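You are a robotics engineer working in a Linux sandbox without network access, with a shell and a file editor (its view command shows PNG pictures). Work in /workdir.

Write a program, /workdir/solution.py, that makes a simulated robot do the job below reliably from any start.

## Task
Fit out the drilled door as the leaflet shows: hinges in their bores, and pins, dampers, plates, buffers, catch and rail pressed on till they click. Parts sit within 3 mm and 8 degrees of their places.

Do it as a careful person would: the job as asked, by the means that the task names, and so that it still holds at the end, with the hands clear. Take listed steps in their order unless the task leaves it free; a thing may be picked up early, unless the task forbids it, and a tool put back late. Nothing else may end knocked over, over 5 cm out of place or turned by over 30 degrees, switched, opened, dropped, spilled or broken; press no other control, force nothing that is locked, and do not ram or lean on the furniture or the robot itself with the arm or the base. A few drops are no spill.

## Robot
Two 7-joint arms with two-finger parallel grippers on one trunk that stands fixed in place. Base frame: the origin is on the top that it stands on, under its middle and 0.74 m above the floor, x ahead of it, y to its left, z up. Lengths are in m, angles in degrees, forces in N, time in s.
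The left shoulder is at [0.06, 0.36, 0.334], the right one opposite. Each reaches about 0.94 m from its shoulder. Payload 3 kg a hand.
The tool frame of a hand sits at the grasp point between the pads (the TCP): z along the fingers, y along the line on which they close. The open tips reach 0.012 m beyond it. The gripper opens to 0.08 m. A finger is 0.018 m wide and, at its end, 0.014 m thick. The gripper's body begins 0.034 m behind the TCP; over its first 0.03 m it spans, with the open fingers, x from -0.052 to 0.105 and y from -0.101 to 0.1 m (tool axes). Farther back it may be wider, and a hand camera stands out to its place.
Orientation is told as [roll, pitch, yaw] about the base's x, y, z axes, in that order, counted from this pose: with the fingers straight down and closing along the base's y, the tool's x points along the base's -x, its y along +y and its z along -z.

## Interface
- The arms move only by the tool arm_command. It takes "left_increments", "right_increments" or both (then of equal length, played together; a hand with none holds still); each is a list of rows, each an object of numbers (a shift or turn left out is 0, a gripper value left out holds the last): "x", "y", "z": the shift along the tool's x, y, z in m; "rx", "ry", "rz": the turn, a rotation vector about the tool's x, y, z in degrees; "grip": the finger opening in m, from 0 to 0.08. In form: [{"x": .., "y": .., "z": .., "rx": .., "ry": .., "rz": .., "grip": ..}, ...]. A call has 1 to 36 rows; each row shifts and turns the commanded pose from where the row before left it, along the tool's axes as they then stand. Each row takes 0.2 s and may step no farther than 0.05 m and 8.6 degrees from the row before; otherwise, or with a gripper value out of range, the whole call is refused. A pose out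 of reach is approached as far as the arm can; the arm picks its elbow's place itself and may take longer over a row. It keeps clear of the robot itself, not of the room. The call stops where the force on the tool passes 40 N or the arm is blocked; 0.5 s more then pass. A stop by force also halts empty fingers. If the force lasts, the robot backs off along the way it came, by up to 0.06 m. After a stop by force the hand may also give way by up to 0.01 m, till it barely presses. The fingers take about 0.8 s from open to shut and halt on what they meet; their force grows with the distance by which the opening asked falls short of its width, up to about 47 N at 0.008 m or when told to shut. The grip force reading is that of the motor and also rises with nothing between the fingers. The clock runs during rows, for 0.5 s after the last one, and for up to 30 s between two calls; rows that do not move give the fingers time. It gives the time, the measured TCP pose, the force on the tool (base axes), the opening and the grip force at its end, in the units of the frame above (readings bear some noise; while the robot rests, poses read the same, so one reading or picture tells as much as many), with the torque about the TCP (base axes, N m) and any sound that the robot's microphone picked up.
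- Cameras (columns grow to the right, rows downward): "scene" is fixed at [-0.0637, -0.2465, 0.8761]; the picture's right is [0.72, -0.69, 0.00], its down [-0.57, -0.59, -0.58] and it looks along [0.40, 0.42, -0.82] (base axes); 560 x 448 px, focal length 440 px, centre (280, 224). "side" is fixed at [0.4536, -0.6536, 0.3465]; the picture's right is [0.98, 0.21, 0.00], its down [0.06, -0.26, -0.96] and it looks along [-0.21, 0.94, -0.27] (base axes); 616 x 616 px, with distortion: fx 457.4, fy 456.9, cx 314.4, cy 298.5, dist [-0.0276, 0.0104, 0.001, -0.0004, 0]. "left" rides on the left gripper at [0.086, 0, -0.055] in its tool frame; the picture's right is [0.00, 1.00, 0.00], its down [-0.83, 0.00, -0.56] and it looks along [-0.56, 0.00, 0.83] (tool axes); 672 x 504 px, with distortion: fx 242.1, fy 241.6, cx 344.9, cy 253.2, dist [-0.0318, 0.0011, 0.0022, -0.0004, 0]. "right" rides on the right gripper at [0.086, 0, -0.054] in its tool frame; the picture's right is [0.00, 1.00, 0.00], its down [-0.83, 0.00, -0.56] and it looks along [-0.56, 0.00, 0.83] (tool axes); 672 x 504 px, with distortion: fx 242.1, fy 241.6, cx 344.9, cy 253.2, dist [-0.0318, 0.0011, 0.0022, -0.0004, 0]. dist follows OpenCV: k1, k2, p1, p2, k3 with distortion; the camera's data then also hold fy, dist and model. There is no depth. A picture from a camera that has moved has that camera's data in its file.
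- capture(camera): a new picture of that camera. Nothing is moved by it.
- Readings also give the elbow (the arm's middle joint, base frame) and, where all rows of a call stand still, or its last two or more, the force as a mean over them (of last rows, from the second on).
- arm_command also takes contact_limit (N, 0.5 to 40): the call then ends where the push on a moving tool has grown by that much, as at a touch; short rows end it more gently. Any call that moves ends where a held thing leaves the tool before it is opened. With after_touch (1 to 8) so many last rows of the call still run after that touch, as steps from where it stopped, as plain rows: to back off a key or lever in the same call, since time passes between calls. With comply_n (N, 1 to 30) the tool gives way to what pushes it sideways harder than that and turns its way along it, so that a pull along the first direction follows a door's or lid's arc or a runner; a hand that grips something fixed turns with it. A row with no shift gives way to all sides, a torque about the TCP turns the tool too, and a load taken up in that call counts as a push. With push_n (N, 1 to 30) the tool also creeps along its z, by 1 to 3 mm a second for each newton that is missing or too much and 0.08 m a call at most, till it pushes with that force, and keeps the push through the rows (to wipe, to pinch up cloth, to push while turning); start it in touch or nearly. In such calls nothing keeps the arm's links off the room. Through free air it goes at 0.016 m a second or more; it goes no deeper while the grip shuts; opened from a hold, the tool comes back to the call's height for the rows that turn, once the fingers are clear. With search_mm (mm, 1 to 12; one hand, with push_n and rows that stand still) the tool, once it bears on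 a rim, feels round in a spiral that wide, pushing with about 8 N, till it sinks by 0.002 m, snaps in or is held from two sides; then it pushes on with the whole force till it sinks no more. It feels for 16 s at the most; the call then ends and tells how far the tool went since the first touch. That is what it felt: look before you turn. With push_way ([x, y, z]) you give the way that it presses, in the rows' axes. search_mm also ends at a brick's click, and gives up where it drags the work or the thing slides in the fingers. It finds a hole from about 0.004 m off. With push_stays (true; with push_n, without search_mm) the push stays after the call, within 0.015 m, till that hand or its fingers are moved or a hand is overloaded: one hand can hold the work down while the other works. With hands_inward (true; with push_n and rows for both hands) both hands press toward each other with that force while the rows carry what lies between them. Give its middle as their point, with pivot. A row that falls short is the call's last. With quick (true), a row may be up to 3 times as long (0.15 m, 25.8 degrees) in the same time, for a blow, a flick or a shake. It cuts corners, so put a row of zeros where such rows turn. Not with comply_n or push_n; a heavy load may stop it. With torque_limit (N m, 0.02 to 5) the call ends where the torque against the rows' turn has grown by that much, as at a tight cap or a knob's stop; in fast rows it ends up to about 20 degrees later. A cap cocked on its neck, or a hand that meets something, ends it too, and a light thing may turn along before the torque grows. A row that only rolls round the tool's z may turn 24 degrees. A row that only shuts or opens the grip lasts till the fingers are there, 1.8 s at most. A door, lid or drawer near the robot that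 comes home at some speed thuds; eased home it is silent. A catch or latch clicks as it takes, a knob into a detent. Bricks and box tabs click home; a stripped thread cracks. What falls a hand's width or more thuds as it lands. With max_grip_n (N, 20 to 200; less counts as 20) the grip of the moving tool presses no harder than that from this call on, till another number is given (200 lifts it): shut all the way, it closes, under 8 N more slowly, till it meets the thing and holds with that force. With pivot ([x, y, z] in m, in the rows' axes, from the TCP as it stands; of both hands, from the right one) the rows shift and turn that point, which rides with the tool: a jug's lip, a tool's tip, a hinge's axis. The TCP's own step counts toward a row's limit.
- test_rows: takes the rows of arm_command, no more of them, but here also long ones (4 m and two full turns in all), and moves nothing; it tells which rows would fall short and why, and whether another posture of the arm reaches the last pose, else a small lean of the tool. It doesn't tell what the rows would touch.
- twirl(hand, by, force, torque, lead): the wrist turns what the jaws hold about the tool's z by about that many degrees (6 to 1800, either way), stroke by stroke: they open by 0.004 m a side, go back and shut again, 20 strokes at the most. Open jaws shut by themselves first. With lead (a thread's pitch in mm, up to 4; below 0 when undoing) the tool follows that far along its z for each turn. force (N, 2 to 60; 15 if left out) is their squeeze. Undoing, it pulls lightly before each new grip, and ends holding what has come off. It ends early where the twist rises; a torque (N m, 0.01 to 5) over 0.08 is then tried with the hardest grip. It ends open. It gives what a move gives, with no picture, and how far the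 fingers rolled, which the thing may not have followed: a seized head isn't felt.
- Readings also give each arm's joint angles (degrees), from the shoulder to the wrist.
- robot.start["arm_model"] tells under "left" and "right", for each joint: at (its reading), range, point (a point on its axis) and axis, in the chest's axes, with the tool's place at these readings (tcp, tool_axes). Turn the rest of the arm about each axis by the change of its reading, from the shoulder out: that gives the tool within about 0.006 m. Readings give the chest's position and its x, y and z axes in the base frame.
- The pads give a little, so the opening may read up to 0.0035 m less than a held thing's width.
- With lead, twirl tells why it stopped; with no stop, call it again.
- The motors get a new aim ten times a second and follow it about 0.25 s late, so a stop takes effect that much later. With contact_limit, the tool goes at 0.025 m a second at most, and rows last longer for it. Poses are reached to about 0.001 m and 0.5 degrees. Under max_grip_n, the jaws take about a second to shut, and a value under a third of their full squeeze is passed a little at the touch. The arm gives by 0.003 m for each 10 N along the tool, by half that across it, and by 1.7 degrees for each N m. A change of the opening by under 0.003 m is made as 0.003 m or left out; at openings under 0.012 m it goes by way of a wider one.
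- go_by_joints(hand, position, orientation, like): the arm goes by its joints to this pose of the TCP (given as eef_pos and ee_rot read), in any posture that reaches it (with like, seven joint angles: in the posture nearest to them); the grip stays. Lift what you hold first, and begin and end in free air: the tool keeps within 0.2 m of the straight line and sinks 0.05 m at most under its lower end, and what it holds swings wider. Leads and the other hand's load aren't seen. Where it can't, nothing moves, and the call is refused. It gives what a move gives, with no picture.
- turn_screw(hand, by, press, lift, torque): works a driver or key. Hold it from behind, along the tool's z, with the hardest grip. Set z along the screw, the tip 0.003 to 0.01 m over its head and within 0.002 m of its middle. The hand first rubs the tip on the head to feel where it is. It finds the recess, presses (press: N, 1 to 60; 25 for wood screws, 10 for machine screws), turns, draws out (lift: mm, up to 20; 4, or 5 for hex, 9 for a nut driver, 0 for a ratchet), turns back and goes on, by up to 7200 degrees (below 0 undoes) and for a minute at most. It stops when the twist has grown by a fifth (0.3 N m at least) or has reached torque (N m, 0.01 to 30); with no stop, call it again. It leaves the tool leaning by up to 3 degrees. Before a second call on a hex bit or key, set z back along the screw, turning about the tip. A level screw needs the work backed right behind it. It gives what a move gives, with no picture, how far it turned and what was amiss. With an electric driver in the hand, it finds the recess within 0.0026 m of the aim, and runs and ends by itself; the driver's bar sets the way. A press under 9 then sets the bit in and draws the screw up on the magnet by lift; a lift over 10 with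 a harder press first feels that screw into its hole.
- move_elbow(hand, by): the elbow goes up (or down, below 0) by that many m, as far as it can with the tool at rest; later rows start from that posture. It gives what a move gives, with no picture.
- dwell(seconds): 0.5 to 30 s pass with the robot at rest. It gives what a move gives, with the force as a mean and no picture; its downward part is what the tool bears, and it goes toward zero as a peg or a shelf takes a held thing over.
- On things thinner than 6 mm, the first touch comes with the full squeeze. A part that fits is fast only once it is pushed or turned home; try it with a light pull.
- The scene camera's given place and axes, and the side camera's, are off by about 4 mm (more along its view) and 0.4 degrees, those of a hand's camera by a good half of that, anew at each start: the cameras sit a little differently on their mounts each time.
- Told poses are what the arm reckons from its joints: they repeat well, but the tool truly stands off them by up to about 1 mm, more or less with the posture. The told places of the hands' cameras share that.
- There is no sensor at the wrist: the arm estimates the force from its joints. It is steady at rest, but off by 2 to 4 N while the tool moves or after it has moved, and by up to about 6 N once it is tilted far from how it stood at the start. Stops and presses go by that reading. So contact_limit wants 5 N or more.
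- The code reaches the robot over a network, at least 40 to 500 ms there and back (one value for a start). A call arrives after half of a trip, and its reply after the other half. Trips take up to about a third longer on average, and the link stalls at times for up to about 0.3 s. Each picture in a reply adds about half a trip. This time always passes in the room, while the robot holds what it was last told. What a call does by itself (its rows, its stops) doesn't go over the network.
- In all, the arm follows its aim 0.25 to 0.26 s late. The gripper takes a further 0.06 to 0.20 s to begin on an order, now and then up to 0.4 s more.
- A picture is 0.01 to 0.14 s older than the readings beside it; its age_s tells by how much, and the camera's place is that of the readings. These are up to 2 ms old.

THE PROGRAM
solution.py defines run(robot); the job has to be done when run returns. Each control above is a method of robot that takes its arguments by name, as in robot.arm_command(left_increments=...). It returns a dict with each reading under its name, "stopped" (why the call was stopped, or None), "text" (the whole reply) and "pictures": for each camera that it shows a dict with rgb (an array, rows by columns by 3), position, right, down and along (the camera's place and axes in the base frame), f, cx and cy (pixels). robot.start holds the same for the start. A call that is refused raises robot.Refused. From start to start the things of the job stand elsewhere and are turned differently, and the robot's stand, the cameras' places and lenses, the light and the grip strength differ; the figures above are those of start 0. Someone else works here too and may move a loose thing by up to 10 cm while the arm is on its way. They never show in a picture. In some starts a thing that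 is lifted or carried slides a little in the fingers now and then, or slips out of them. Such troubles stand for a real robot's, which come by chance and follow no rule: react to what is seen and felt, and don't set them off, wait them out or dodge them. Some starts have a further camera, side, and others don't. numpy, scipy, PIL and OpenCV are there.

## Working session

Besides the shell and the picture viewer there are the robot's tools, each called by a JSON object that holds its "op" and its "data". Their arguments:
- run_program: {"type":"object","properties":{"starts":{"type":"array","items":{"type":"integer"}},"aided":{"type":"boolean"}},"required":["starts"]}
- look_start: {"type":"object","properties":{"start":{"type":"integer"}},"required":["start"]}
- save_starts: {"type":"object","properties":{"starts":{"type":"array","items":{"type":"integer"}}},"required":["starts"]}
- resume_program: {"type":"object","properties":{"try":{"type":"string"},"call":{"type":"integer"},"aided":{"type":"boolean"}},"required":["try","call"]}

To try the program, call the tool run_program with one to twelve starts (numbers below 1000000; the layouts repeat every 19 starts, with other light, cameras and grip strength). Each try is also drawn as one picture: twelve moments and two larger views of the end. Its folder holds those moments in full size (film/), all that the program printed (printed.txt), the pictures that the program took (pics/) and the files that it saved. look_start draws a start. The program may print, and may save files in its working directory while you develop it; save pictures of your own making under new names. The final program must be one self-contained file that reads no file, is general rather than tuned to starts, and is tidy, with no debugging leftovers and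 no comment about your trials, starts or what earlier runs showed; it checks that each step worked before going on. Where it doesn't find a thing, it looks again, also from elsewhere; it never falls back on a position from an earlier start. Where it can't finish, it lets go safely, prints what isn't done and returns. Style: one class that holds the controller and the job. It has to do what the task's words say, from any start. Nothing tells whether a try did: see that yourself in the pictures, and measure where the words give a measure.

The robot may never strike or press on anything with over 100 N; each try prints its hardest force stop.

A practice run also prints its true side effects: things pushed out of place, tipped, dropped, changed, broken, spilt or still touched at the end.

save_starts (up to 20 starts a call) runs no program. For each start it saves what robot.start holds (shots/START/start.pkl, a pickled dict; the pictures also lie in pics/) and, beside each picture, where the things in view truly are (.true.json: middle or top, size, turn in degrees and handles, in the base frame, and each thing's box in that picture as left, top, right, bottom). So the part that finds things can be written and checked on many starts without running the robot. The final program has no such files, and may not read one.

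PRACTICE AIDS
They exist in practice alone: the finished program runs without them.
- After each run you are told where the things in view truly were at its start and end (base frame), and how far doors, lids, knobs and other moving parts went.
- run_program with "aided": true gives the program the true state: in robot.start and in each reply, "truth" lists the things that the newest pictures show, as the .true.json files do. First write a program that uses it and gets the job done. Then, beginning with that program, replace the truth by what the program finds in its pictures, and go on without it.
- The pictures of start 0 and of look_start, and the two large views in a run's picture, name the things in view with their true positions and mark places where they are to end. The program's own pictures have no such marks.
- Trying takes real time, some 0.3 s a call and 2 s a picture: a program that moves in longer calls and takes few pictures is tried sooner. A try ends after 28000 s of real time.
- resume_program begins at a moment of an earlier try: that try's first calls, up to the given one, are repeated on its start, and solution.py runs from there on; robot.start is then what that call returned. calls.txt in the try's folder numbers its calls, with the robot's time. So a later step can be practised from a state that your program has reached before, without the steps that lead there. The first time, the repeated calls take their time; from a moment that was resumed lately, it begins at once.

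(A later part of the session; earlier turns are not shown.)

```bash
cd /workdir/dev/src; cat a_geo.py b_things.py
```

```text
"""Fits out a drilled cabinet door with two arms, guided by the hand cameras.

Lengths are in mm, angles in degrees, forces in N; poses are 4 x 4 matrices in the base frame.
A solid is a box or cylinder: its pose, with the half sizes and a "round" flag in the last row.
"""
import heapq
from itertools import product
from types import SimpleNamespace as Record

import cv2
import numpy as np
from scipy.spatial.transform import Rotation

X, Y, Z = np.eye(3)


class Setback(Exception):
    """A step did not go as planned and has to be tried afresh."""


# ---------------------------------------------------------------- geometry

def shift(vector):
    vector = np.asarray(vector, float)
    pose = np.tile(np.eye(4), vector.shape[:-1] + (1, 1))
    pose[..., :3, 3] = vector
    return pose


def turn(axis, angle=1.0):
    vector = np.multiply.outer(angle, axis)
    pose = shift(0 * vector)
    pose[..., :3, :3] = Rotation.from_rotvec(vector.reshape(-1, 3), degrees=True).as_matrix().reshape(
        vector.shape + (3,))
    return pose


def turn_vector(pose):
    return Rotation.from_matrix(pose[..., :3, :3]).as_rotvec(degrees=True)


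def put(pose, points):
    return np.asarray(points) @ np.swapaxes(pose[..., :3, :3], -1, -2) + (
        pose[:3, 3] if pose.ndim == 2 else pose[..., None, :3, 3])


def unit(vectors):
    vectors = np.asarray(vectors) + 1e-9
    return vectors / np.linalg.norm(vectors, axis=-1, keepdims=True)


def combine(*stacks):
    """All products of one pose from each stack."""
    poses = np.eye(4)[None]
    for stack in stacks:
        poses = (poses[:, None] @ np.reshape(stack, (-1, 4, 4))).reshape(-1, 4, 4)
    return poses


inv, norm = np.linalg.inv, np.linalg.norm
DOWN = turn(Y, 180)


def box(x0, x1, y0, y1, z0, z1, pose=np.eye(4), is_round=False):
    solid = pose @ shift([(x0 + x1) / 2, (y0 + y1) / 2, (z0 + z1) / 2])
    solid[3] = abs(x1 - x0) / 2, abs(y1 - y0) / 2, abs(z1 - z0) / 2, is_round
    return solid


def cylinder(radius, z0, z1, pose=np.eye(4)):
    return box(-radius, radius, -radius, radius, z0, z1, pose, True)


def place(pose, solids):
    frames = np.array(solids)
    frames[..., 3, :] = 0, 0, 0, 1
    placed = pose[..., None, :, :] @ frames
    placed[..., 3, :] = np.asarray(solids)[..., 3, :]
    return placed


def grown(solids, margin):
    solids = np.array(solids)
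    solids[..., 3, :3] += margin
    return solids


def clearance(bodies, obstacles, far=20.0):
    """The gap between each body (a stack of solids) and the obstacles, by separating axes."""
    a, b = bodies.reshape(-1, 4, 4), np.reshape(obstacles, (-1, 4, 4))
    gaps = np.full(len(a), far)
    if len(a):
        size_a, size_b = ((abs(s[:, :3, :3]) * s[:, 3:, :3]).sum(2) for s in (a, b))
        low, high = (a[:, :3, 3] - size_a).min(0) - far, (a[:, :3, 3] + size_a).max(0) + far
        near = ((b[:, :3, 3] + size_b > low) & (b[:, :3, 3] - size_b < high)).all(1)
        b, size_b = b[near], size_b[near]
        i, j = np.nonzero(np.logical_and.reduce(
            [abs(a[:, k, 3:] - b[:, k, 3]) - size_a[:, k:k + 1] - size_b[:, k] < far for k in range(3)]))
        for start in range(0, len(i), 20000):
            chunk = slice(start, start + 20000)
            np.minimum.at(gaps, i[chunk], separation(a[i[chunk]], b[j[chunk]]))
    return gaps.reshape(bodies.shape[:-2]).min(-1)


def separation(a, b):
    apart = (a[:, :3, 3] - b[:, :3, 3])[:, None]
    u, v = a[:, :3, :3].transpose(0, 2, 1), b[:, :3, :3].transpose(0, 2, 1)
    radial = [apart - w[:, 2:] * (apart * w[:, 2:]).sum(2, keepdims=True) for w in (u, v)]
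    axes = unit(np.concatenate([u, v, np.cross(u[:, :, None], v[:, None]).reshape(-1, 9, 3), *radial], 1))
    gap = abs((axes * apart).sum(2))
    for s in (a, b):
        x, y, z = np.moveaxis(abs(axes @ s[:, :3, :3]) * s[:, 3:, :3], 2, 0)
        gap -= z + np.where(s[:, 3, 3:] > 0, np.hypot(x, y), x + y)
    return gap.max(1)


def blocked(points, eye, solids):
    """Which points have one of the solids between them and the eye."""
    solids = np.reshape(solids, (-1, 4, 4))
    half = solids[:, 3:, :3] - 0.1
    start = (points - solids[:, None, :3, 3]) @ solids[:, :3, :3]
    ray = (eye - points) @ solids[:, :3, :3] + 1e-9
    first, last = (-half * np.sign(ray) - start) / ray, (half * np.sign(ray) - start) / ray
    r = solids[:, 3, 3] > 0
    a, b = (ray[r, :, :2] ** 2).sum(2), (start[r, :, :2] * ray[r, :, :2]).sum(2)
    root = np.sqrt(np.maximum(b * b - a * ((start[r, :, :2] ** 2).sum(2) - half[r, :, 0] ** 2), 0))
    first[r, :, :2], last[r, :, :2] = ((-b - root) / a)[..., None], ((-b + root) / a)[..., None]
    return (np.minimum(last.min(2), 1) > np.maximum(first.max(2), 0) + 1e-5).any(0)


# ---------------------------------------------------------------- the robot

UPPER_ARM, FOREARM, HAND = np.array([[82.5, 0, 316], [-82.5, 0, 384], [-88, 0, 207]])
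ACROSS = turn(X, 90)
PALM = np.array([
    box(-21, 21, -104, 104, -60, -32), box(-34, 34, -106, 106, -140, -56), box(-55, -20, -23, 23, -83, -36),
    box(-18, 18, -17, 17, -19, 17, shift([88, 0, -65]) @ turn(Y, -34)), box(30, 85, -10, 10, -100, -68),
    cylinder(52, -295, -100)])


def fingers(opening):
    return np.array([box(-width, width, side * opening / 2, side * (opening / 2 + thickness), z0, z1)
                     for width, thickness, z0, z1 in ((9, 14.5, -2, 12), (10, 21, -14, -2), (11, 27, -34, -14))
                     for side in (1, -1)])


def hand_solids(opening):
    return np.concatenate([fingers(opening), PALM])


def arm_frames(arm, joints):
    """The frames of the upper arm, the forearm, the wrist and the tool."""
    q = np.moveaxis(joints * arm.signs, -1, 0)
    upper = shift(arm.shoulder) @ turn(Z, q[0]) @ turn(Y, q[1]) @ turn(Z, q[2])
    fore = upper @ shift(UPPER_ARM) @ turn(Y, q[3])
    wrist = fore @ shift(FOREARM) @ turn(Z, q[4]) @ turn(Y, q[5])
    return upper, fore, wrist, wrist @ shift(HAND) @ turn(Z, q[6])


def arm_solids(arm, joints):
    """The solids of the upper arm, those of the forearm, and the tool's pose."""
    upper, fore, wrist, tool = arm_frames(arm, joints)
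    upper = place(upper, [cylinder(65, 0, 290), cylinder(65, -115, 115, shift(UPPER_ARM) @ ACROSS)])
    lower = [place(fore, [cylinder(65, 60, 384, shift([-82.5, 0, 0]))]), place(wrist, [cylinder(58, -130, 130, ACROSS)])]
    return upper, np.concatenate(lower, -3), tool


def postures(arm, poses):
    """For each tool pose, the joint angles of many postures that reach it and the strain of each."""
    q7 = np.arange(arm.limits[6, 0] + 4, arm.limits[6, 1], 6.0) * arm.signs[6]
    wrist = poses[:, None] @ turn(Z, -q7)
    reach = ((poses[:, None, None, :3, 3] - arm.shoulder) @ wrist[..., :3, :3])[..., 0, :] - HAND
    a, b = norm(UPPER_ARM), norm(FOREARM)
    lean_a, lean_b = np.arctan2(UPPER_ARM[0], UPPER_ARM[2]), np.arctan2(FOREARM[0], FOREARM[2])
    with np.errstate(invalid="ignore"):
        q4 = lean_a - lean_b + np.arccos(((reach ** 2).sum(-1) - a * a - b * b) / (2 * a * b))
        x, z = a * np.sin(lean_a - q4) + FOREARM[0], a * np.cos(lean_a - q4) + FOREARM[2]
        q5 = np.arcsin(-reach[..., 1] / x)
    i, j = np.nonzero(np.isfinite(q5))
    q5 = np.stack([q5[i, j], np.pi - q5[i, j]], 1)
    q6 = np.arctan2(x[i, j, None] * np.cos(q5), z[i, j, None]) - np.arctan2(reach[i, j, :1], reach[i, j, 2:])
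    q4, q5, q6 = np.degrees(np.broadcast_arrays(q4[i, j, None], q5, q6))
    upper = wrist[i, j, None] @ turn(Y, -q6) @ turn(Z, -q5) @ turn(Y, -q4)
    q1, q2, q3 = np.degrees([np.arctan2(upper[..., 1, 2], upper[..., 0, 2]), np.arccos(np.clip(upper[..., 2, 2], -1, 1)),
                             np.arctan2(upper[..., 2, 1], -upper[..., 2, 0])])
    found = np.stack([q1, q2, q3, q4, q5, q6, 0 * q1 + q7[j, None]], -1)
    found = np.concatenate([found, found * [1, -1, 1, 1, 1, 1, 1] + [180, 0, 180, 0, 0, 0, 0]], 1) * arm.signs
    middle, span = arm.limits.mean(1), np.diff(arm.limits)[:, 0] / 2
    found = (found - middle + 180) % 360 - 180 + middle
    room = span - abs(found - middle)
    elbow_drop = np.tile(1 - upper[..., 2, :3] @ UPPER_ARM / a, 2)
    load = (3 * np.exp(-np.maximum(room, 0) / [12, 8, 12, 6, 12, 10, 12]).sum(-1) + 1.5 * elbow_drop
            + 3 * np.exp((30 - found[..., 3]) / 8) + (found[..., 4] / 110) ** 2)
    joints, strain = np.zeros((len(poses), len(q7), 4, 7)), np.full((len(poses), len(q7), 4), np.inf)
    joints[i, j], strain[i, j] = found, np.where(room.min(-1) > 3, load, np.inf)
    return joints.reshape(len(poses), -1, 7), strain.reshape(len(poses), -1)


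def best_postures(arm, poses, near, pull=0.003):
    """The easiest posture for each pose, drawn towards the joint angles near, and its cost."""
    joints, cost = postures(arm, poses)
    cost = cost + pull * norm(joints - np.reshape(near, (-1, 1, 7)), axis=2)
    best = np.arange(len(poses)), cost.argmin(1)
    return joints[best], cost[best]
from a_geo import *


# ---------------------------------------------------------------- the things

def at(x=0.0, y=0.0, z=0.0):
    return shift([x, y, z])


def line(a, b, step):
    """Edge samples: rows of point, direction and length."""
    a, b = np.array([a, b], float)
    count = max(1, round(norm(b - a) / step))
    points = a + np.outer((np.arange(count) + 0.5) / count, b - a)
    return np.c_[points, np.tile(np.r_[unit(b - a), norm(b - a) / count], (count, 1))]


def ring(radius, pose, step=1.5):
    count = max(12, round(2 * np.pi * radius / step))
    spokes = pose @ turn(Z, np.arange(count) * 360 / count) @ shift(radius * X)
    return np.c_[spokes[:, :3, 3], spokes[:, :3, 1], np.full(count, 2 * np.pi * radius / count)]


def rectangle(x, y, pose, step=1.5):
    corners = put(pose, [[x, y, 0], [-x, y, 0], [-x, -y, 0], [x, -y, 0]])
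    return np.vstack([line(corners[i - 1], corners[i], step) for i in range(4)])


def shape(name, solids, marks=(), step=1.5, unseen=(), spots=(), rests=(), shaft=0):
    """A rigid thing's model.

    Marks are edges beside those of the solids; unseen solids have no edges. Spots are (point, the way
    it faces, tint). Rests are the directions that can point down when it lies loose.
    """
    edges = list(marks)
    for solid in solids:
        pose, (x, y, z, is_round) = np.r_[solid[:3], [[0, 0, 0, 1]]], solid[3]
        for end in (pose @ at(z=z), pose @ at(z=-z)):
            edges.append(ring(x, end, step) if is_round else rectangle(x, y, end, step))
        if not is_round:
            edges += [line(*put(pose, [[a, b, -z], [a, b, z]]), step) for a in (x, -x) for b in (y, -y)]
    edges = np.vstack(edges)
    middle = (edges[:, :3].min(0) + edges[:, :3].max(0)) / 2
    return Record(name=name, solids=np.array([*solids, *unseen]), turned=[s for s in solids if s[3, 3]], edges=edges,
                  step=step, middle=middle, radius=norm(edges[:, :3] - middle, axis=1).max(), spots=spots,
                  rests=rests, shaft=shaft)


DARK, ORANGE, BLUE = range(3)


def peg(name, shaft_radius, shaft, head_radius, length, tint, marks=()):
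    return shape(name, [cylinder(shaft_radius, 2.5, shaft), cylinder(head_radius, shaft, length)], marks, step=1.0,
                 unseen=[cylinder(shaft_radius / 2, 0, 2.5)], rests=(-Z, Z, X), shaft=shaft,
                 spots=[([0, 0, z], 0 * Z, tint) for z in (4, shaft, shaft + 3)])


TABLE = box(-300, 900, -1000, 1000, -100, 0)
POLE = cylinder(60, 0, 900, at(-10))
BOARD = shape("board", [box(-155, 155, -380, 380, -9, 0), box(-135, 135, -254, -226, 0, 16),
                        box(-85, 85, -329, -301, 0, 16), box(-140, -112, -329, -301, 0, 16)],
              [ring(3.8 if x < 50 else 2.7, at(x, -240, 16)) for x in range(-115, 116, 46)]
              + [ring(4.8, at(-126, -315, 16))], step=4)
DOOR = shape("door", [box(-110, 110, -180, 180, -18, 0)],
             [ring(radius, at(x, y * side)) for x, y, radius in (
                 (87.5, 105, 17.3), (81.5, 129, 3.8), (81.5, 81, 3.8), (-25, 64, 3.7), (-90, 155, 2.5))
              for side in (1, -1)] + [ring(4.8, at(-88))], step=4)
SHEET = turn(Y, -60)
LEAFLET = shape("leaflet", [box(8, 305, -210, 210, -1, 0, SHEET)],
                [rectangle(43.5, y, SHEET @ at(x, side * y), 4) for x, y, side in (
                    (58.5, 100.5, 1), (58.5, 100.5, -1), (232.5, 100.5, 1), (232.5, 100.5, -1), (145.5, 50.2, 1),
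                    (145.5, 50.2, -1))] + [rectangle(34, 56, SHEET @ at(53, -101), 2)],
                step=8, unseen=[box(0, 305, -210, 210, -150, -1, SHEET)])

HINGE = shape("hinge", [cylinder(17, 0, 12), box(-15, 2, -33, 33, 12, 13.5), box(-4, 16, -10, 10, 13.5, 22),
                        box(3, 15, -8, 8, 22, 70)],
              [ring(4, at(-6, y, 13.5)) for y in (24, -24)] + [ring(2.75, at(3, 0, z) @ turn(Y, 90)) for z in (33, 57)],
              rests=(-Z, X, [-1, 0, 0.3], [0.7, 0.7, 0.1], [0.7, -0.7, 0.1], [-0.5, 0.75, 0.4], [-0.5, -0.75, 0.4]))
DAMPER = shape("damper", [box(-8.75, 8.75, -10.75, 10.75, 0, 22), box(-21.75, -8.75, -8.5, 8.5, 0, 21)],
               [rectangle(6.15, 8.15, at(z=z)) for z in (0, 22)] + [ring(4.75, at(-15.5, 0, 21))],
               spots=[([-15.5, 0, 21], Z, BLUE)] * 4 + [([0, 0, 22], Z, DARK), ([0, 0, 0], -Z, DARK)],
               rests=(-Z, Z, X, -X, Y, -Y))
PLATE = shape("plate", [box(-8.75, 8.75, -10.75, 10.75, 0, 24), box(8.75, 11.75, -26, 26, 6, 22)],
              [rectangle(6.15, 8.15, at(z=z)) for z in (0, 24)]
              + [ring(3, at(8.75, y, 14) @ turn(Y, 90)) for y in (18.5, -18.5)],
              spots=[([0, 0, 24], Z, DARK), ([0, 0, 0], -Z, DARK)] * 2,
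              rests=(-Z, Z, X, -X, [-0.66, 0.75, 0], [-0.66, -0.75, 0]))
PIN = peg("pin", 3.5, 12, 6, 22, DARK)
BUFFER = peg("buffer", 2.5, 9, 7, 20, ORANGE)
CATCH = peg("catch", 4.5, 10, 9, 22, BLUE, [ring(5.8, at(z=22), 1)])
RAIL = shape("rail", [cylinder(6, -82, 82, at(z=45) @ ACROSS)] + [
    cylinder(radius, z0, z1, at(y=y)) for y in (64, -64) for radius, z0, z1 in ((3.5, 0, 11), (5.2, 11, 40))],
             step=2.5, rests=(-Z, X, -X), shaft=11)
SMALL_PARTS = (HINGE, DAMPER, PLATE, PIN, BUFFER, CATCH)
```

```bash
cd /workdir/dev/src; cat c_vis.py d_ctl.py
```

```text
from b_things import *


# ---------------------------------------------------------------- seeing

def make_view(picture, correction, screens):
    axes = Rotation.from_matrix(np.transpose([picture[key] for key in ("right", "down", "along")])).as_rotvec(degrees=True)
    told = shift(1000 * np.array(picture["position"])) @ turn(axes)
    rgb = picture["rgb"].astype(np.float32)
    smooth = cv2.GaussianBlur(np.log(rgb + 25), (0, 0), 0.9)
    du, dv = (cv2.Sobel(smooth, -1, *order, scale=1 / 8) for order in ((1, 0), (0, 1)))
    tensor = np.dstack([(du * du - dv * dv).mean(2), (2 * du * dv).mean(2)])
    white = np.median(rgb[-50:], axis=(0, 1))
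    red, green, blue = np.moveaxis(cv2.GaussianBlur(rgb, (0, 0), 0.7) * (white.mean() / white) + 8, 2, 0)
    hue, tinge = np.log(red / blue), np.log(green * green / red / blue)
    tints = np.dstack([np.minimum((80 - green) / 20, (0.3 - tinge) / 0.15) - np.maximum(abs(hue) - 0.3, 0) * 5,
                       (hue - 0.55) / 0.35, np.minimum(-hue - 0.35, np.log(blue / green)) / 0.25]).clip(0, 1)
    return Record(told=told, pose=told @ correction, rgb=rgb, tensor=tensor, tints=tints, screens=screens,
                  noise=np.sqrt(np.median(norm(tensor, axis=2))), distortion=picture.get("dist", np.zeros(5)),
                  focus=np.array([picture["f"], picture.get("fy", picture["f"])]),
                  centre=np.array([picture["cx"], picture["cy"]]))


def project(view, points):
    local = (points - view.pose[:3, 3]) @ view.pose[:3, :3]
    x, y = np.moveaxis(np.clip(local[..., :2] / np.maximum(local[..., 2:], 1e-3), -2, 2), -1, 0)
    k1, k2, p1, p2, k3 = view.distortion
    r = x * x + y * y
    gain = 1 + r * (k1 + r * (k2 + r * k3))
    return np.stack([x * gain + 2 * p1 * x * y + p2 * (r + 2 * x * x),
                     y * gain + 2 * p2 * x * y + p1 * (r + 2 * y * y)], -1) * view.focus + view.centre


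def sample(image, pixels):
    return cv2.remap(image, pixels.astype(np.float32), None, cv2.INTER_LINEAR)


def in_sight(view, points, screens):
    pixels = project(view, points)
    inside = ((pixels > 6) & (pixels < np.array(view.rgb.shape[1::-1]) - 7)).all(-1)
    eye, screens = view.pose[:3, 3], np.concatenate([view.screens, np.reshape(screens, (-1, 4, 4))])
    if inside.any():
        middle = points[inside].mean(0)
        spread, way = norm(points[inside] - middle, axis=1).max(), eye - middle
        along = np.clip((screens[:, :3, 3] - middle) @ way / (way @ way), 0, 1)[:, None]
        near = norm(screens[:, :3, 3] - middle - along * way, axis=1) < spread + norm(screens[:, 3, :3], axis=1)
        inside[inside] = ~blocked(points[inside], eye, screens[near])
    return inside


def outline(form, poses, view, screens, every=1):
    """The edge samples of a shape at several poses, and which of them the view shows."""
    eyes = put(inv(poses), view.pose[None, :3, 3])
    edges = [np.broadcast_to(form.edges, (len(poses),) + form.edges.shape)]
    for solid in form.turned:
        x, y, _ = np.moveaxis((eyes - solid[:3, 3]) @ solid[:3, :3], 2, 0)
        flank = line(*np.outer([-1, 1], solid[:3, 2] * solid[3, 2]) + solid[:3, 3], form.step)
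        for side in (1, -1):
            angle = np.arctan2(y, x) + side * np.arccos(np.minimum(1, solid[3, 0] / np.hypot(x, y)))
            offset = solid[3, 0] * np.stack([np.cos(angle), np.sin(angle)], 2) @ solid[:3, :2].T
            edges.append(flank + np.pad(offset, ((0, 0), (0, 0), (0, 4))))
    edges = np.concatenate(edges, 1)[:, ::every]
    own = edges[..., :3].reshape(-1, 3)
    shown = ~blocked(own, np.repeat(eyes[:, 0], edges.shape[1], 0), form.solids).reshape(edges.shape[:2])
    points, ways = put(poses, edges[..., :3]), edges[..., 3:6] @ poses[:, :3, :3].transpose(0, 2, 1)
    shown[shown] = in_sight(view, points[shown], screens)
    pixels = project(view, points)
    normals = unit((project(view, points + ways / 2) - pixels)[..., ::-1] * [1, -1])
    lengths = every * edges[..., 6] * norm(np.cross(ways, unit(view.pose[:3, 3] - points)), axis=2)
    return points, pixels, normals, lengths * shown


def nearest_edges(view, pixels, normals, sigma):
    """For each sample, the offset in pixels of the likeliest picture edge, and the trust in it."""
    steps = np.arange(-2.5 * sigma - 1, 2.5 * sigma + 1.01, 0.5)
    tensor = sample(view.tensor, pixels[:, None] + steps[:, None] * normals[:, None])
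    energy = norm(tensor, axis=2) + 1e-12
    u, v = normals.T[..., None]
    aligned = np.maximum((tensor[..., 0] * (u * u - v * v) + tensor[..., 1] * 2 * u * v) / energy, 0)[:, 1:-1]
    before, peak, after = np.sqrt([energy[:, :-2], energy[:, 1:-1], energy[:, 2:]])
    offset = steps[1:-1] + np.clip((before - after) / np.minimum(before - 2 * peak + after, -1e-9) / 4, -0.5, 0.5)
    trust = ((peak >= before) & (peak > after)) * aligned ** 2 * np.exp(-(offset / sigma) ** 2 / 2) / (
        1 + (3 * view.noise / peak) ** 2)
    best = np.arange(len(pixels)), trust.argmax(1)
    return offset[best], trust[best]


def fit(form, pose, views, screens, slack=(20, 20, 20, 30, 30, 30), sigmas=(3, 2, 1.5, 1.2, 1, 0.8, 0.8),
        axes=np.eye(4), calibrate=False):
    """Moves a shape onto the edges in the views.

    Slack is how far it is expected to shift and turn along the axes. With calibrate, the mounting
    of the camera is corrected too. Gives the pose, and the matched and the visible edge length.
    """
    stiffness = 1 / np.square(tuple(slack) + ((4, 4, 6, 0.6, 0.6, 0.6) if calibrate else (1e-4,) * 6))
    total, axes = np.zeros(12), axes[:3, :3]
    for sigma in sigmas:
        pivot = put(pose, form.middle)
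        matrix, pull, matched, visible = np.diag(stiffness), -stiffness * total, 0, 0
        for view in views:
            edges = outline(form, pose[None], view, screens)
            points, pixels, normals, lengths = (part[edges[3] > 0] for part in edges)
            if len(points):
                offset, trust = nearest_edges(view, pixels, normals, sigma)
                slope = 10 * ((project(view, points + np.eye(3)[:, None] / 10) - pixels) * normals).sum(2).T
                rows = np.c_[slope @ axes, np.radians(np.cross(points - pivot, slope)) @ axes,
                             -slope @ view.pose[:3, :3],
                             -np.radians(np.cross(points - view.pose[:3, 3], slope)) @ view.pose[:3, :3]]
                matrix += rows.T @ (rows * trust[:, None])
                pull += rows.T @ (trust * offset)
                matched, visible = matched + trust @ lengths, visible + lengths.sum()
        change = np.linalg.solve(matrix, pull)
        total += change
        pose = shift(pivot + axes @ change[:3]) @ turn(axes @ change[3:6]) @ shift(-pivot) @ pose
        for view in views if calibrate else ():
            view.pose = view.pose @ shift(change[6:9]) @ turn(change[9:])
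    return pose, matched, visible


def colouring(form, poses, view, screens, nudges=np.zeros((1, 2))):
    """How well the tints in the view agree with the shape's spots, for each pose and each nudge in pixels."""
    score = np.zeros((len(poses), len(nudges)))
    for point, facing, tint in form.spots:
        points = put(poses, [point])[:, 0]
        faces = (poses[:, :3, :3] @ facing * unit(view.pose[:3, 3] - points)).sum(1) >= 0.25 * norm(facing)
        seen = sample(view.tints, project(view, points)[:, None] + nudges)[..., tint]
        score += (faces & in_sight(view, points, screens))[:, None] * 24 * (seen - 0.65)
    return score


def sharpness(view, point):
    """The view's pixels per mm at a point."""
    return view.focus[0] / norm(view.pose[:3, 3] - point)


def sweep(form, poses, shifts, views, screens, tolerance):
    """A coarse score for each of the poses, moved by each of the small shifts."""
    middle, scores = put(poses, [form.middle]).mean((0, 1)), 0
    for view in views:
        _, pixels, normals, lengths = outline(form, poses, view, screens, every=1 + len(form.edges) // 130)
        nudges = project(view, middle + shifts) - project(view, middle)
        energy = norm(view.tensor, axis=2) + 1e-12
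        strength = energy / (energy + (5 * view.noise) ** 2)
        angle = np.arctan2(view.tensor[..., 1], view.tensor[..., 0])
        size = 2 * int(tolerance * sharpness(view, middle) / 2 + 0.5) + 1
        maps = np.array([cv2.blur(cv2.dilate(strength * np.maximum(np.cos(angle - k * np.pi / 4), 0) ** 2,
                                             np.ones((size, size))), (size, size)) for k in range(8)], np.float32)
        way = np.round(np.arctan2(normals[..., 1], normals[..., 0]) * 8 / np.pi).astype(int) % 8
        i, j = np.nonzero(lengths)
        stride = [1, maps.shape[2]]
        index = way[i, j] * maps[0].size + np.round(pixels[i, j]).astype(int) @ stride
        score = colouring(form, poses, view, screens, nudges)
        for k, nudge in enumerate(np.round(nudges).astype(int) @ stride):
            score[:, k] += np.bincount(i, lengths[i, j] * (maps.take(index + nudge, mode="clip") - 0.45), len(poses))
        scores = scores + score / len(views)
    return scores


def rating(form, pose, views, screens):
    """How strongly the views speak for a shape at a pose, in mm of edge."""
    total = 0
    for view in views:
        _, pixels, normals, lengths = (part[0] for part in outline(form, pose[None], view, screens))
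        total += lengths @ (nearest_edges(view, pixels, normals, 1.3)[1] - 0.3)
        total += colouring(form, pose[None], view, screens).item()
    return total / len(views)


def floor(points, solids):
    """The height of the highest of the upright solids under each point."""
    local = (points - solids[:, None, :3, 3]) @ solids[:, :3, :3]
    under = (abs(local[..., :2]) <= solids[:, 3:, :2]).all(2)
    return (under * (solids[:, 2, 3:] + solids[:, 3, 2:3])).max(0)


def resting_poses(form, spot, supports):
    """Poses in which the shape could rest about a spot: flat, leaning over a step, or stuck in a hole."""
    around = spot + put(turn(Z, np.arange(0, 360, 45)), [[0.8 * form.radius, 0, 0]])[:, 0]
    heights = floor(around, supports)
    downhill = (heights.mean() - heights) @ (around - spot)
    leans = [(np.eye(4), height) for height in np.unique(np.round(np.r_[heights, floor(spot[None], supports)]))]
    if np.ptp(heights) > 3 and not form.shaft:
        leans.append((turn(unit(np.cross(Z, downhill)), 22), heights.min()))
    groups = []
    for down, (lean, height) in product(form.rests, leans):
        upright = np.eye(4)
        upright[:3, :3] = Rotation.align_vectors([-Z], [down])[0].as_matrix()
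        is_round = len(form.turned) == 2 and abs(down[2]) == 1
        poses = lean @ turn(Z, np.arange(0, 1 if is_round else 360, 10.0)) @ upright @ shift(-form.middle)
        lowest = put(poses, form.edges[:, :3])[..., 2].min(1) - 2.5 * (is_round and down[2] < 0)
        groups.append(shift(spot * [1, 1, 0] + np.outer(height - lowest, Z)) @ poses)
        if form.shaft and down[2] == -1 and height > 20:
            groups += [at(z=-depth) @ groups[-1] for depth in (form.shaft / 2, form.shaft)]
    return groups


def recognise(forms, spot, views, supports, screens, reach=12):
    """The likeliest (rating, shape, pose) readings of the thing near a spot, best first."""
    steps = np.arange(-reach, reach + 1, 2.0)
    shifts = np.array([[x, y, 0] for x, y in product(steps, steps) if np.hypot(x, y) <= reach + 1])
    guesses = []
    for form in forms:
        groups = resting_poses(form, spot, supports)
        scores = sweep(form, np.concatenate(groups), shifts, views, screens, 1.5)
        best = []
        for poses, score in zip(groups, np.split(scores, np.cumsum([len(poses) for poses in groups]))):
            for _ in range(min(2, len(poses))):
                i, j = np.unravel_index(score.argmax(), score.shape)
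                best.append((score[i, j], form, shift(shifts[j]) @ poses[i]))
                score[np.arange(i - 3, i + 4) % len(score)] = -np.inf
        guesses += sorted(best, key=lambda guess: -guess[0])[:6]
    guesses.sort(key=lambda guess: -guess[0])
    readings = []
    for _, form, pose in guesses[:8]:
        pose = fit(form, pose, views, screens, (3, 3, 1.5, 4, 4, 8), (2.5, 2, 1.5, 1.2, 1))[0]
        readings.append((rating(form, pose, views, screens), form, pose))
    return sorted(readings, key=lambda reading: -reading[0])


def without(view, things, screens):
    """A copy of the view that lacks the edges of known things."""
    known = np.zeros(view.tensor.shape, np.float32)
    for thing in things:
        _, pixels, normals, lengths = (part[0] for part in outline(thing.shape, thing.pose[None], view, screens))
        half = 0.7 * thing.shape.step * sharpness(view, thing.pose[:3, 3]) + 1
        for pixel, (u, v) in zip(pixels[lengths > 0], normals[lengths > 0]):
            ends = np.round([pixel + half * np.array([v, -u]), pixel - half * np.array([v, -u])]).astype(int)
            cv2.line(known, *ends.tolist(), (u * u - v * v, 2 * u * v), 7)
    alike = (known * view.tensor).sum(2, keepdims=True) > 0.5 * norm(view.tensor, axis=2, keepdims=True)
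    return Record(**{**vars(view), "tensor": view.tensor * ~alike})
from c_vis import *

CAMERA = at(86, 0, -55) @ turn(Y, -34) @ turn(Z, 90)


class Ctl:
    def __init__(self, robot):
        self.robot = robot
        self.random = np.random.default_rng(0)
        self.arms = []
        for name, model in robot.start["arm_model"].items():
            sign = np.sign(model["axis"][0][2])
            self.arms.append(Record(
                name=name, signs=np.array([sign, 1] * 3 + [sign]), limits=np.array(model["range"]), load=None,
                shoulder=1000 * np.add(robot.start["chest position"], model["point"][1]), correction=np.eye(4)))
        self.fixed = [TABLE, POLE]
        for arm in self.arms:
            foot = shift(arm.shoulder * [1, 1, 0])
            self.fixed += [cylinder(65, 0, 400, foot), cylinder(78, 0, 140, foot), box(-160, 0, -95, 95, 0, 140, foot)]
        self.things = []
        self.clicks = 0
        self.note(robot.start)

    # ------------------------------------------------------------ moving

    def note(self, reply):
        for arm in self.arms:
            roll, pitch, yaw = reply[arm.name + "_ee_rot"]
            arm.pose = (shift(1000 * np.array(reply[arm.name + "_eef_pos"]))
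                        @ turn(Z, yaw) @ turn(Y, pitch) @ turn(X, roll) @ DOWN)
            arm.joints = np.array(reply[arm.name + "_joint angles"])
            arm.opening = 1000 * reply[arm.name + "_finger_gap"]
            arm.force = np.array(reply[arm.name + "_contact_force"])
            if arm.load:
                arm.load.pose = arm.pose @ inv(arm.grasp)
        self.clicks += any(row.startswith("heard") and ("snap" in row or "click" in row)
                           for row in reply["text"].splitlines())
        return reply

    def command(self, arm, rows, **options):
        return self.note(self.robot.arm_command(**{arm.name + "_increments": rows}, **options))

    def glide(self, arm, goal, step=20, **options):
        """Moves the tool in a straight line; tells whether the move ran to its end."""
        change = inv(arm.pose) @ goal
        spin = turn_vector(change)
        count = int(max(norm(change[:3, 3]) / step, norm(spin) / 6)) + 1
        rows = [dict(zip(("x", "y", "z", "rx", "ry", "rz"),
                         np.r_[put(turn(spin, -i / count), change[:3, 3]) / 1000 / count, spin / count].tolist()))
                for i in range(count)]
        return not self.command(arm, rows, **options)["stopped"]

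    def grip(self, arm, opening):
        self.command(arm, [{"grip": opening / 1000}])

    def other(self, arm):
        return self.arms[arm is self.arms[0]]

    def body(self, arm):
        upper, lower, _ = arm_solids(arm, arm.joints)
        return np.concatenate([upper, lower, place(arm.pose, hand_solids(arm.opening))])

    def scenery(self, *without):
        return np.concatenate([self.fixed] + [place(thing.pose, thing.shape.solids) for thing in self.things
                                              if not any(thing is one for one in without)])

    def room(self, arm, joints):
        """The clearance of the arm, with what it holds, at each of these joint angles."""
        upper, lower, tool = arm_solids(arm, joints)
        carried = hand_solids(arm.opening)
        if arm.load:
            carried = np.concatenate([carried, place(inv(arm.grasp), arm.load.shape.solids)])
        partner = self.body(self.other(arm))
        return np.minimum(clearance(upper, partner), clearance(
            np.concatenate([lower, place(tool, carried)], 1), np.concatenate([self.scenery(arm.load), partner])))

    def passable(self, arm, start, end):
        count = int(abs(end - start).max() / 1.5) + 4
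        way = np.linspace(start, end, count)
        room = self.room(arm, way)
        gone = np.linspace(0, norm(end - start), count)
        return (room > np.minimum(12, np.minimum(room[0] + gone / 2, room[-1] + gone[::-1] / 2) - 1.5)).all()

    def route(self, arm, goal):
        """Joint angles to pass through on a free and low way to the goal, or None."""
        if self.passable(arm, arm.joints, goal):
            return [goal]
        ends = np.array([arm.joints, goal])
        raised = combine(shift(np.outer([30, 70, 120, 200], Z)), arm_frames(arm, ends)[3])
        spots = self.random.uniform([250, -350, 120], [480, 350, 400], (60, 3)) + arm.shoulder * Y / 2
        aloft = shift(spots) @ turn(Z, self.random.uniform(-150, 150, 60)) @ DOWN
        nodes, cost = best_postures(arm, np.concatenate([raised, aloft]), np.tile(ends, (34, 1)), pull=0.05)
        nodes = nodes[np.isfinite(cost)]
        nodes = np.concatenate([ends, nodes[self.room(arm, nodes) > 10]])
        toll = 15 + arm_frames(arm, nodes)[3][:, 2, 3] / (4 if arm.load else 20)
        queue, reached = [(0, 0, [0])], set()
        while queue:
            _, spent, path = heapq.heappop(queue)
            if path[-1] in reached or len(path) > 1 and not self.passable(arm, *nodes[path[-2:]]):
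                continue
            if path[-1] == 1:
                return nodes[path[1:]]
            reached.add(path[-1])
            for i in set(range(len(nodes))) - reached if len(path) < 5 else ():
                total = spent + norm(nodes[i] - nodes[path[-1]]) + toll[i] * (i != 1)
                heapq.heappush(queue, (total + norm(nodes[i] - goal), total, path + [i]))

    def travel(self, arm, goal):
        """Goes to these joint angles round all that is known; tells whether it arrived."""
        route = self.route(arm, goal)
        for joints in () if route is None else route:
            tool = arm_frames(arm, joints)[3]
            angles = Rotation.from_matrix((tool @ DOWN)[:3, :3]).as_euler("xyz", degrees=True)
            try:
                reply = self.note(self.robot.go_by_joints(hand=arm.name, position=(tool[:3, 3] / 1000).tolist(),
                                                          orientation=angles.tolist(), like=joints.tolist()))
            except self.robot.Refused as refusal:
                self.log("refused", joints, refusal)
                return False
            if reply["stopped"]:
                return False
        return route is not None

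    def park(self, arm):
        side = np.sign(arm.shoulder[1])
        pose = at(330, 640 * side, 380) @ turn(Z, 45 * side) @ DOWN
        if norm(arm.pose[:3, 3] - pose[:3, 3]) > 20:
            self.travel(arm, best_postures(arm, pose[None], arm.joints, pull=0)[0][0])

    # ------------------------------------------------------------ looking

    def capture(self, arm):
        picture = self.robot.capture(camera=arm.name)["pictures"][arm.name]
        own = self.body(arm)
        own = own[norm(own[:, :3, 3] - put(arm.pose, CAMERA[:3, 3]), axis=1) > 50]
        return make_view(picture, arm.correction, np.concatenate([own, self.body(self.other(arm))]))

    def observe(self, arm, points, distance, views=(), target=None):
        """Takes a picture that shows the points from about that distance and from a new side."""
        screens = np.concatenate([self.scenery(target), self.body(self.other(arm))])
        for count in (300, 1500):
            draw = self.random.uniform
            tools = turn(Z, draw(-180, 180, count)) @ DOWN @ turn(Y, draw(-25, 45, count)) @ turn(X, draw(-20, 20, count))
            bearing = unit(np.c_[draw(-0.5, 0.5, count), draw(-0.45, 0.1, count), np.ones(count)])
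            aim = put(CAMERA, bearing * distance * draw(0.9, 1.1 + count / 3000, (count, 1)))
            tools = shift(self.random.choice(points, count)) @ tools @ shift(-aim)
            tools = tools[clearance(place(tools, hand_solids(arm.opening)), screens) >= 20]
            joints, cost = best_postures(arm, tools, arm.joints, pull=0.008)
            local = put(inv(tools @ CAMERA), points)
            worth = (abs(local[..., 0]) < 1.1 * local[..., 2]) & (abs(local[..., 1] / local[..., 2] + 0.35) < 0.55)
            worth = worth * np.minimum(1, distance / norm(local, axis=2)) ** 2
            eyes = (tools @ CAMERA)[:, None, :3, 3] + 0 * points
            for view in views:
                alike = (unit(eyes - points) * unit(view.pose[:3, 3] - points)).sum(2)
                shown = in_sight(view, points, screens) * np.minimum(1, distance / norm(view.pose[:3, 3] - points, axis=1)) ** 2
                worth *= 1 - shown * (0.4 + 0.55 * np.exp(4 * (alike - 1)))
            for i in np.nonzero(np.isfinite(cost))[0]:
                worth[i] *= ~blocked(points, eyes[i], screens)
            cost -= 3 * np.log(worth.mean(1) + 1e-9)
            order = np.argsort(cost)[:40]
            order = order[cost[order] < 40]
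            for i in order[self.room(arm, joints[order]) > 12][:4]:
                if self.travel(arm, joints[i]):
                    return self.capture(arm)
```

```bash
cd /workdir/dev; cat devkit.py fake.py collect.py vt.py rt.py lay.py
```

```text
"""dev only: logging robot proxy"""
import sys,time,pickle,json,os; sys.path.insert(0,'/workdir/dev/src')
import numpy as np
np.set_printoptions(precision=1,suppress=True,linewidth=200)
class Spy:
    def __init__(s,robot):
        s._r=robot; s.start=robot.start; s.Refused=robot.Refused; s.f=open('log.txt','w'); s.t0=time.time(); s.n=0; s.npic=0; s.truth=robot.start.get('truth'); s.last=robot.start
    def log(s,*a):
        print(*[round(x,2) if isinstance(x,float) else x for x in a],file=s.f,flush=True)
    def __getattr__(s,name):
        fn=getattr(s._r,name)
        def call(**kw):
            s.n+=1
            try: r=fn(**kw)
            except s.Refused as e:
                s.log('#%d'%s.n,name,'REFUSED',e,kw); raise
            if 'truth' in r: s.truth=r['truth']
            if name=='capture':
                s.npic+=1; return r
            if name=='test_rows':
                s.log('#%d'%s.n,name,r['text']); return r
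            s.last=r
            h=kw.get('hand') or ('right' if 'right_increments' in kw else 'left')
            rows=kw.get(h+'_increments',[])
            d=np.array([sum(w.get(k,0) for w in rows)*1000 for k in 'xyz'])
            opt={k:(np.round(v,2).tolist() if k=='push_way' else v) for k,v in kw.items() if k not in ('hand','position','orientation','like',h+'_increments')}
            extra=[l for l in r['text'].split('\n') if not l.startswith(('left_','right_','chest','time','left j','right j'))]
            extra=' | '.join(extra).replace("the force on the tool changed by as much as was asked; the commanded pose now lies on the row's line, as far along as the tool got",'TOUCH')
            p=np.array(r[h+'_eef_pos'])*1000
            if name=='go_by_joints': what='J err %s dq %.0f'%(p-np.array(kw['position'])*1000,abs(np.array(kw['like'])-r[h+'_joint angles']).max())
            else: what='%s x%d %s %s'%(d,len(rows),[round(w['grip']*1000,1) for w in rows if 'grip' in w][:1] or '',opt or '')
            s.log('#%d t%.0f w%.0f'%(s.n,r['time'],time.time()-s.t0),h[0].upper(),what,'->',p,np.round(r[h+'_ee_rot'],1),'F',np.array(r[h+'_contact_force']),'gap %.1f'%(r[h+'_finger_gap']*1000),'q',np.round(r[h+'_joint angles']).astype(int).tolist(),extra)
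            return r
        return call
"""kinematic stand-in for dry runs"""
from devkit import *
from d_ctl import *
class Fake:
    class Refused(Exception): pass
    def __init__(s,n):
        s.start=pickle.load(open(f'/workdir/shots/{n}/start.pkl','rb')); s.start['truth']=json.load(open(f'/workdir/shots/{n}/pics/000_scene.true.json'))['things']
        s.r=dict(s.start); s.r['text']=''; s.c=Ctl(s); s.arm={a.name:a for a in s.c.arms}
    def set(s,h,q):
        T=arm_frames(s.arm[h],q)[3]; s.r[h+'_joint angles']=list(q); s.r[h+'_eef_pos']=list(T[:3,3]/1000); s.r[h+'_ee_rot']=list(Rotation.from_matrix((T@DOWN)[:3,:3]).as_euler('xyz',degrees=True)); s.c.note(s.r); return dict(s.r)
    def go_by_joints(s,hand,position,orientation,like): return s.set(hand,np.array(like))
    def arm_command(s,**kw):
        h='left' if 'left_increments' in kw else 'right'; a=s.arm[h]; T=a.pose
        for w in kw[h+'_increments']:
            T=T@shift([w.get(k,0)*1000 for k in 'xyz'])@turn([w.get('r'+k,0) for k in 'xyz'])
            if 'grip' in w: s.r[h+'_finger_gap']=w['grip']
        return s.set(h,best_postures(a,T[None],a.joints,.1)[0][0])
    def capture(s,camera):
        p=dict(s.start['pictures'][camera]); C=s.arm[camera].pose@CAMERA; p.update(position=C[:3,3]/1000,right=C[:3,0],down=C[:3,1],along=C[:3,2]); return dict(pictures={camera:p})
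from devkit import *
from d_ctl import *
from lay import layout
class Col(Ctl):
    def log(s,*a): s.robot.log(*a)
    def capture(s,arm):
        r=s.robot.capture(camera=arm.name); s.k=getattr(s,'k',0)+1
        own=s.body(arm); own=own[norm(own[:,:3,3]-put(arm.pose,CAMERA[:3,3]),axis=1)>50]
        scr=np.concatenate([own,s.body(s.other(arm))])
        pickle.dump(dict(pic=r['pictures'][arm.name],screens=scr,arm=arm.name,tag=s.tag,T=arm.pose,q=arm.joints,truth=r.get('truth')),open('v%03d.pkl'%s.k,'wb'))
        return make_view(r['pictures'][arm.name],arm.correction,scr)
    def aided_world(s):
        T=s.robot.start['truth']; y0=[t for t in T if t['name']=='glove rail'][0]['centre'][1]*1000+315
        lf=[t for t in T if t['name']=='door leaflet'][0]
        s.fixed.append(place(at(lf['centre'][0]*1000,lf['centre'][1]*1000)@turn(Z,lf['yaw']+90)@at(-96.5),[grown(LEAFLET_STAND,4)])[0])
        s.things=[Record(shape=BOARD,pose=at(310,y0,9)),Record(shape=DOOR,pose=at(290,y0,27)),Record(shape=RAIL,pose=at(310,y0-315,14)@turn(Z,90))]
        s.y0=y0; s.loose=[]
        for t in T:
            if t['name'] in ('cup hinge','hinge damper','cross plate','locking pin','door buffer','catch button'):
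                r=max(t['size'][:2] if t['tilt']<5 else t['size'])*500; lo,hi=np.array(t['foot_top_z'])*1000
                th=Record(shape=shape(t['name'],[cylinder(r,(lo-hi)/2,(hi-lo)/2)]),pose=shift(np.array(t['centre'])*1000),t=t); s.things.append(th); s.loose.append(th)
    def rise(s):
        for a in s.arms: s.glide(a,at(z=max(0,350-a.pose[2,3]))@a.pose)
def run(robot):
    c=Col(Spy(robot)); c.aided_world(); c.rise(); y0=c.y0
    for a in c.arms: c.park(a)
    for a in c.arms:
        side=np.sign(a.shoulder[1]); V=[]
        c.tag='first'; c.observe(a,np.array([[x,y,30] for x in (200,400) for y in (-200,0,200,400)],float),380)
        c.tag='cal'
        for yaw,tilt,z in ((-90,0,130),(0,0,130),(90,0,130),(0,25,120),(0,-20,120)):
            P=at(310,y0-side*60,z)@turn(Z,yaw)@DOWN@turn(Y,tilt)
            q,cost=best_postures(a,P[None],a.joints)
            if np.isfinite(cost[0]) and c.room(a,q)[0]>8 and c.travel(a,q[0]): c.capture(a)
            else: c.log('no cal',yaw,tilt)
        pts=np.array([[x,y,30] for x in range(60,620,50) for y in y0+side*np.arange(0,560,50)],float)
        pts=pts[clearance(place(shift(pts),[cylinder(1,0,1)]),c.fixed)>0]
        c.tag='survey'
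        for i in range(6):
            v=c.observe(a,pts,260,V); V+=[v] if v else []
        for i,th in enumerate(c.loose):
            if (th.pose[1,3]>y0+100)!=(side>0): continue
            c.tag='part%d %s'%(i,json.dumps(th.t)); V=[]
            for j in range(3):
                v=c.observe(a,th.pose[:3,3]+np.array([[0,0,4.],[6,0,6],[-6,0,6],[0,6,6],[0,-6,6]]),150,V,th); V+=[v] if v else []
                if not v: c.log('no view',c.tag)
        c.park(a)
from devkit import *
from d_ctl import *
import glob
def load(run):
    D=[pickle.load(open(f,'rb')) for f in sorted(glob.glob(glob.glob(f'/workdir/runs/{run}*')[0]+'/v*.pkl'))]
    for d in D: d['v']=make_view(d['pic'],np.eye(4),d['screens']); d['v'].arm=d['arm']
    return D
def overlay(v,things,screens=(),S=1):
    im=cv2.resize(v.rgb[...,::-1].astype('u1'),None,fx=S,fy=S,interpolation=cv2.INTER_CUBIC)
    for f,p in things:
        _,px,_,L=outline(f,p[None],v,screens)
        for u in (px[L>0]+.5)*S-.5: cv2.circle(im,(int(u[0]*8),int(u[1]*8)),6,(0,0,255),-1,cv2.LINE_AA,3)
    return im
def zoom(v,c,half=45,S=4,things=(),screens=(),gam=.75):
    o=v.pose[:3,3]; a=c-o; dist=norm(a); a=a/dist
    r=unit(np.cross(a,Z)); d=np.cross(a,r)
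    g=np.arange(-half,half,1/S); A,B=np.meshgrid(g,g)
    im=cv2.remap(np.ascontiguousarray(v.rgb[...,::-1]),project(v,c+A[...,None]*r+B[...,None]*d).astype('f4'),None,cv2.INTER_CUBIC)
    im=np.clip(255*(np.maximum(im,0)/255.)**gam,0,255).astype('u1')
    for f,p in things:
        P,_,_,L=outline(f,p[None],v,screens); P=P[L>0]-o; P=P*dist/(P@a)[:,None]
        for x,y in zip((P@r+half)*S,(P@d+half)*S): cv2.circle(im,(int(x*8),int(y*8)),7,(0,0,255),-1,cv2.LINE_AA,3)
    return im
def rect(v,T,x0,x1,y0,y1,S,grid=20):
    A,B=np.meshgrid(np.arange(x1,x0,-1/S),np.arange(y1,y0,-1/S),indexing='ij')
    im=cv2.remap(np.ascontiguousarray(v.rgb[...,::-1]),project(v,put(T,np.stack([A,B,0*A],-1))).astype('f4'),None,cv2.INTER_CUBIC).clip(0,255).astype('u1')
    if grid:
      for x in range(int(x0),int(x1),grid): cv2.line(im,(0,int((x1-x)*S)),(12,int((x1-x)*S)),(0,0,255)); cv2.putText(im,str(x),(14,int((x1-x)*S)+4),0,.35,(0,0,255))
      for y in range(int(y0),int(y1),grid): cv2.line(im,(int((y1-y)*S),0),(int((y1-y)*S),12),(0,0,255)); cv2.putText(im,str(y),(int((y1-y)*S)-14,24),0,.35,(0,0,255))
    return im
def grid(ims,n,name='a'):
    h=max(i.shape[0] for i in ims); w=max(i.shape[1] for i in ims)
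    ims=[np.pad(i,((0,h-i.shape[0]),(0,w-i.shape[1]),(0,0))) for i in ims]
    while len(ims)%n: ims.append(ims[0]*0)
    cv2.imwrite(f'/workdir/pics/{name}.png',np.vstack([np.hstack(ims[i:i+n]) for i in range(0,len(ims),n)]))
def show(T): return np.r_[T[:3,3],turn_vector(T)].round(2).tolist()
def calib(D,y0,tags=('first','cal'),verbose=False):
    for h in ('left','right'):
        V=[d['v'] for d in D if d['arm']==h and d['tag'] in tags]
        T,m,vis=fit(DOOR,at(290,y0,27),V,(),(20,20,1,.2,.2,5),(6,5,4,3,2,1.5,1,1,.8,.8),calibrate=True)
        C=inv(V[0].told)@V[0].pose
        if verbose: print(h,len(V),show(T),m/vis,show(C))
        for d in D:
            if d['arm']==h: d['v'].pose=d['v'].told@C
NAMES={'cup hinge':HINGE,'hinge damper':DAMPER,'cross plate':PLATE,'locking pin':PIN,'door buffer':BUFFER,'catch button':CATCH,'glove rail':RAIL}
def world(D):
    T=D[0]['truth']; y0=[t for t in T if t['name']=='glove rail'][0]['centre'][1]*1000+315
    lf=[t for t in T if t['name']=='door leaflet'][0]
    return y0,[Record(shape=BOARD,pose=at(310,y0,9)),Record(shape=DOOR,pose=at(290,y0,27)),Record(shape=RAIL,pose=at(310,y0-315,14)@turn(Z,90)),Record(shape=LEAFLET,pose=at(lf['centre'][0]*1000,lf['centre'][1]*1000)@turn(Z,lf['yaw']+90)@at(-100))]
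def solids_of(th): return np.concatenate([[TABLE]]+[place(t.pose,t.shape.solids) for t in th])
def desc(form,T):
    z=T[:3,2]; return '%s %s tilt %.0f yaw %.0f'%(form.name,put(T,form.middle),np.degrees(np.arccos(z[2])),np.degrees(np.arctan2(T[1,0],T[0,0]))-90 if z[2]>.7 else np.degrees(np.arctan2(z[1],z[0])))
from vt import *
D=load(sys.argv[1]); y0,W=world(D); calib(D,y0); scr=solids_of(W); sup=solids_of(W[:2]); ims=[]
for tag in dict.fromkeys(d['tag'] for d in D if d['tag'].startswith('part')):
    t=json.loads(tag.split(' ',1)[1]); G=[d for d in D if d['tag']==tag]
    t=min((u for u in G[0]['truth'] if u['name']==t['name']),key=lambda u:norm(np.subtract(u['centre'],t['centre'])))
    c=np.array(t['centre'])*1000; t0=time.time()
    V=[without(d['v'],W,scr) for d in G]
    R=recognise(SMALL_PARTS,c+[4,-3,0],V,sup,scr)
    _,f,T=R[0]; alt=[(round(r),g.name) for r,g,U in R if g is not f or norm(put(U,g.middle)-put(T,f.middle))>2.5 or U[:3,2]@T[:3,2]<.9 or (not f.shaft and U[:3,0]@T[:3,0]<.9)][:2]
    print('OK ' if f is NAMES[t['name']] and norm(put(T,f.middle)-c)<3 else 'BAD',t['name'],c,t['tilt'],t['yaw'],'|',round(R[0][0]),desc(f,T),alt,'%.1fs'%(time.time()-t0))
    h=f.radius+8; ims+=[zoom(v,c,h,105/h,[(f,T)],scr,.8) for v in V]
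grid(ims,9)
import json,glob,numpy as np
def layout(s):
    best={}
    L=[]
    for f in glob.glob(f'/workdir/shots/{s}/pics/*.true.json'):
        for t in json.load(open(f))['things']:
            if not any(t['name']==u['name'] and np.allclose(t['centre'],u['centre'],atol=.002) for u in L): L.append(t)
    return L
if __name__=='__main__':
  for s in range(19):
    L=layout(s); y0=[t for t in L if t['name']=='glove rail'][0]['centre'][1]*1000+315
    print('==',s,'y0',y0)
    for n in ('cup hinge','hinge damper','cross plate','locking pin','door buffer','catch button','door leaflet'):
        print('   ',n[:12].ljust(12),' | '.join('%4d %4d %2d y%4d t%3d'%(*np.round(np.array(t['centre'])*1000),t['yaw'],t['tilt']) for t in L if t['name']==n))
```

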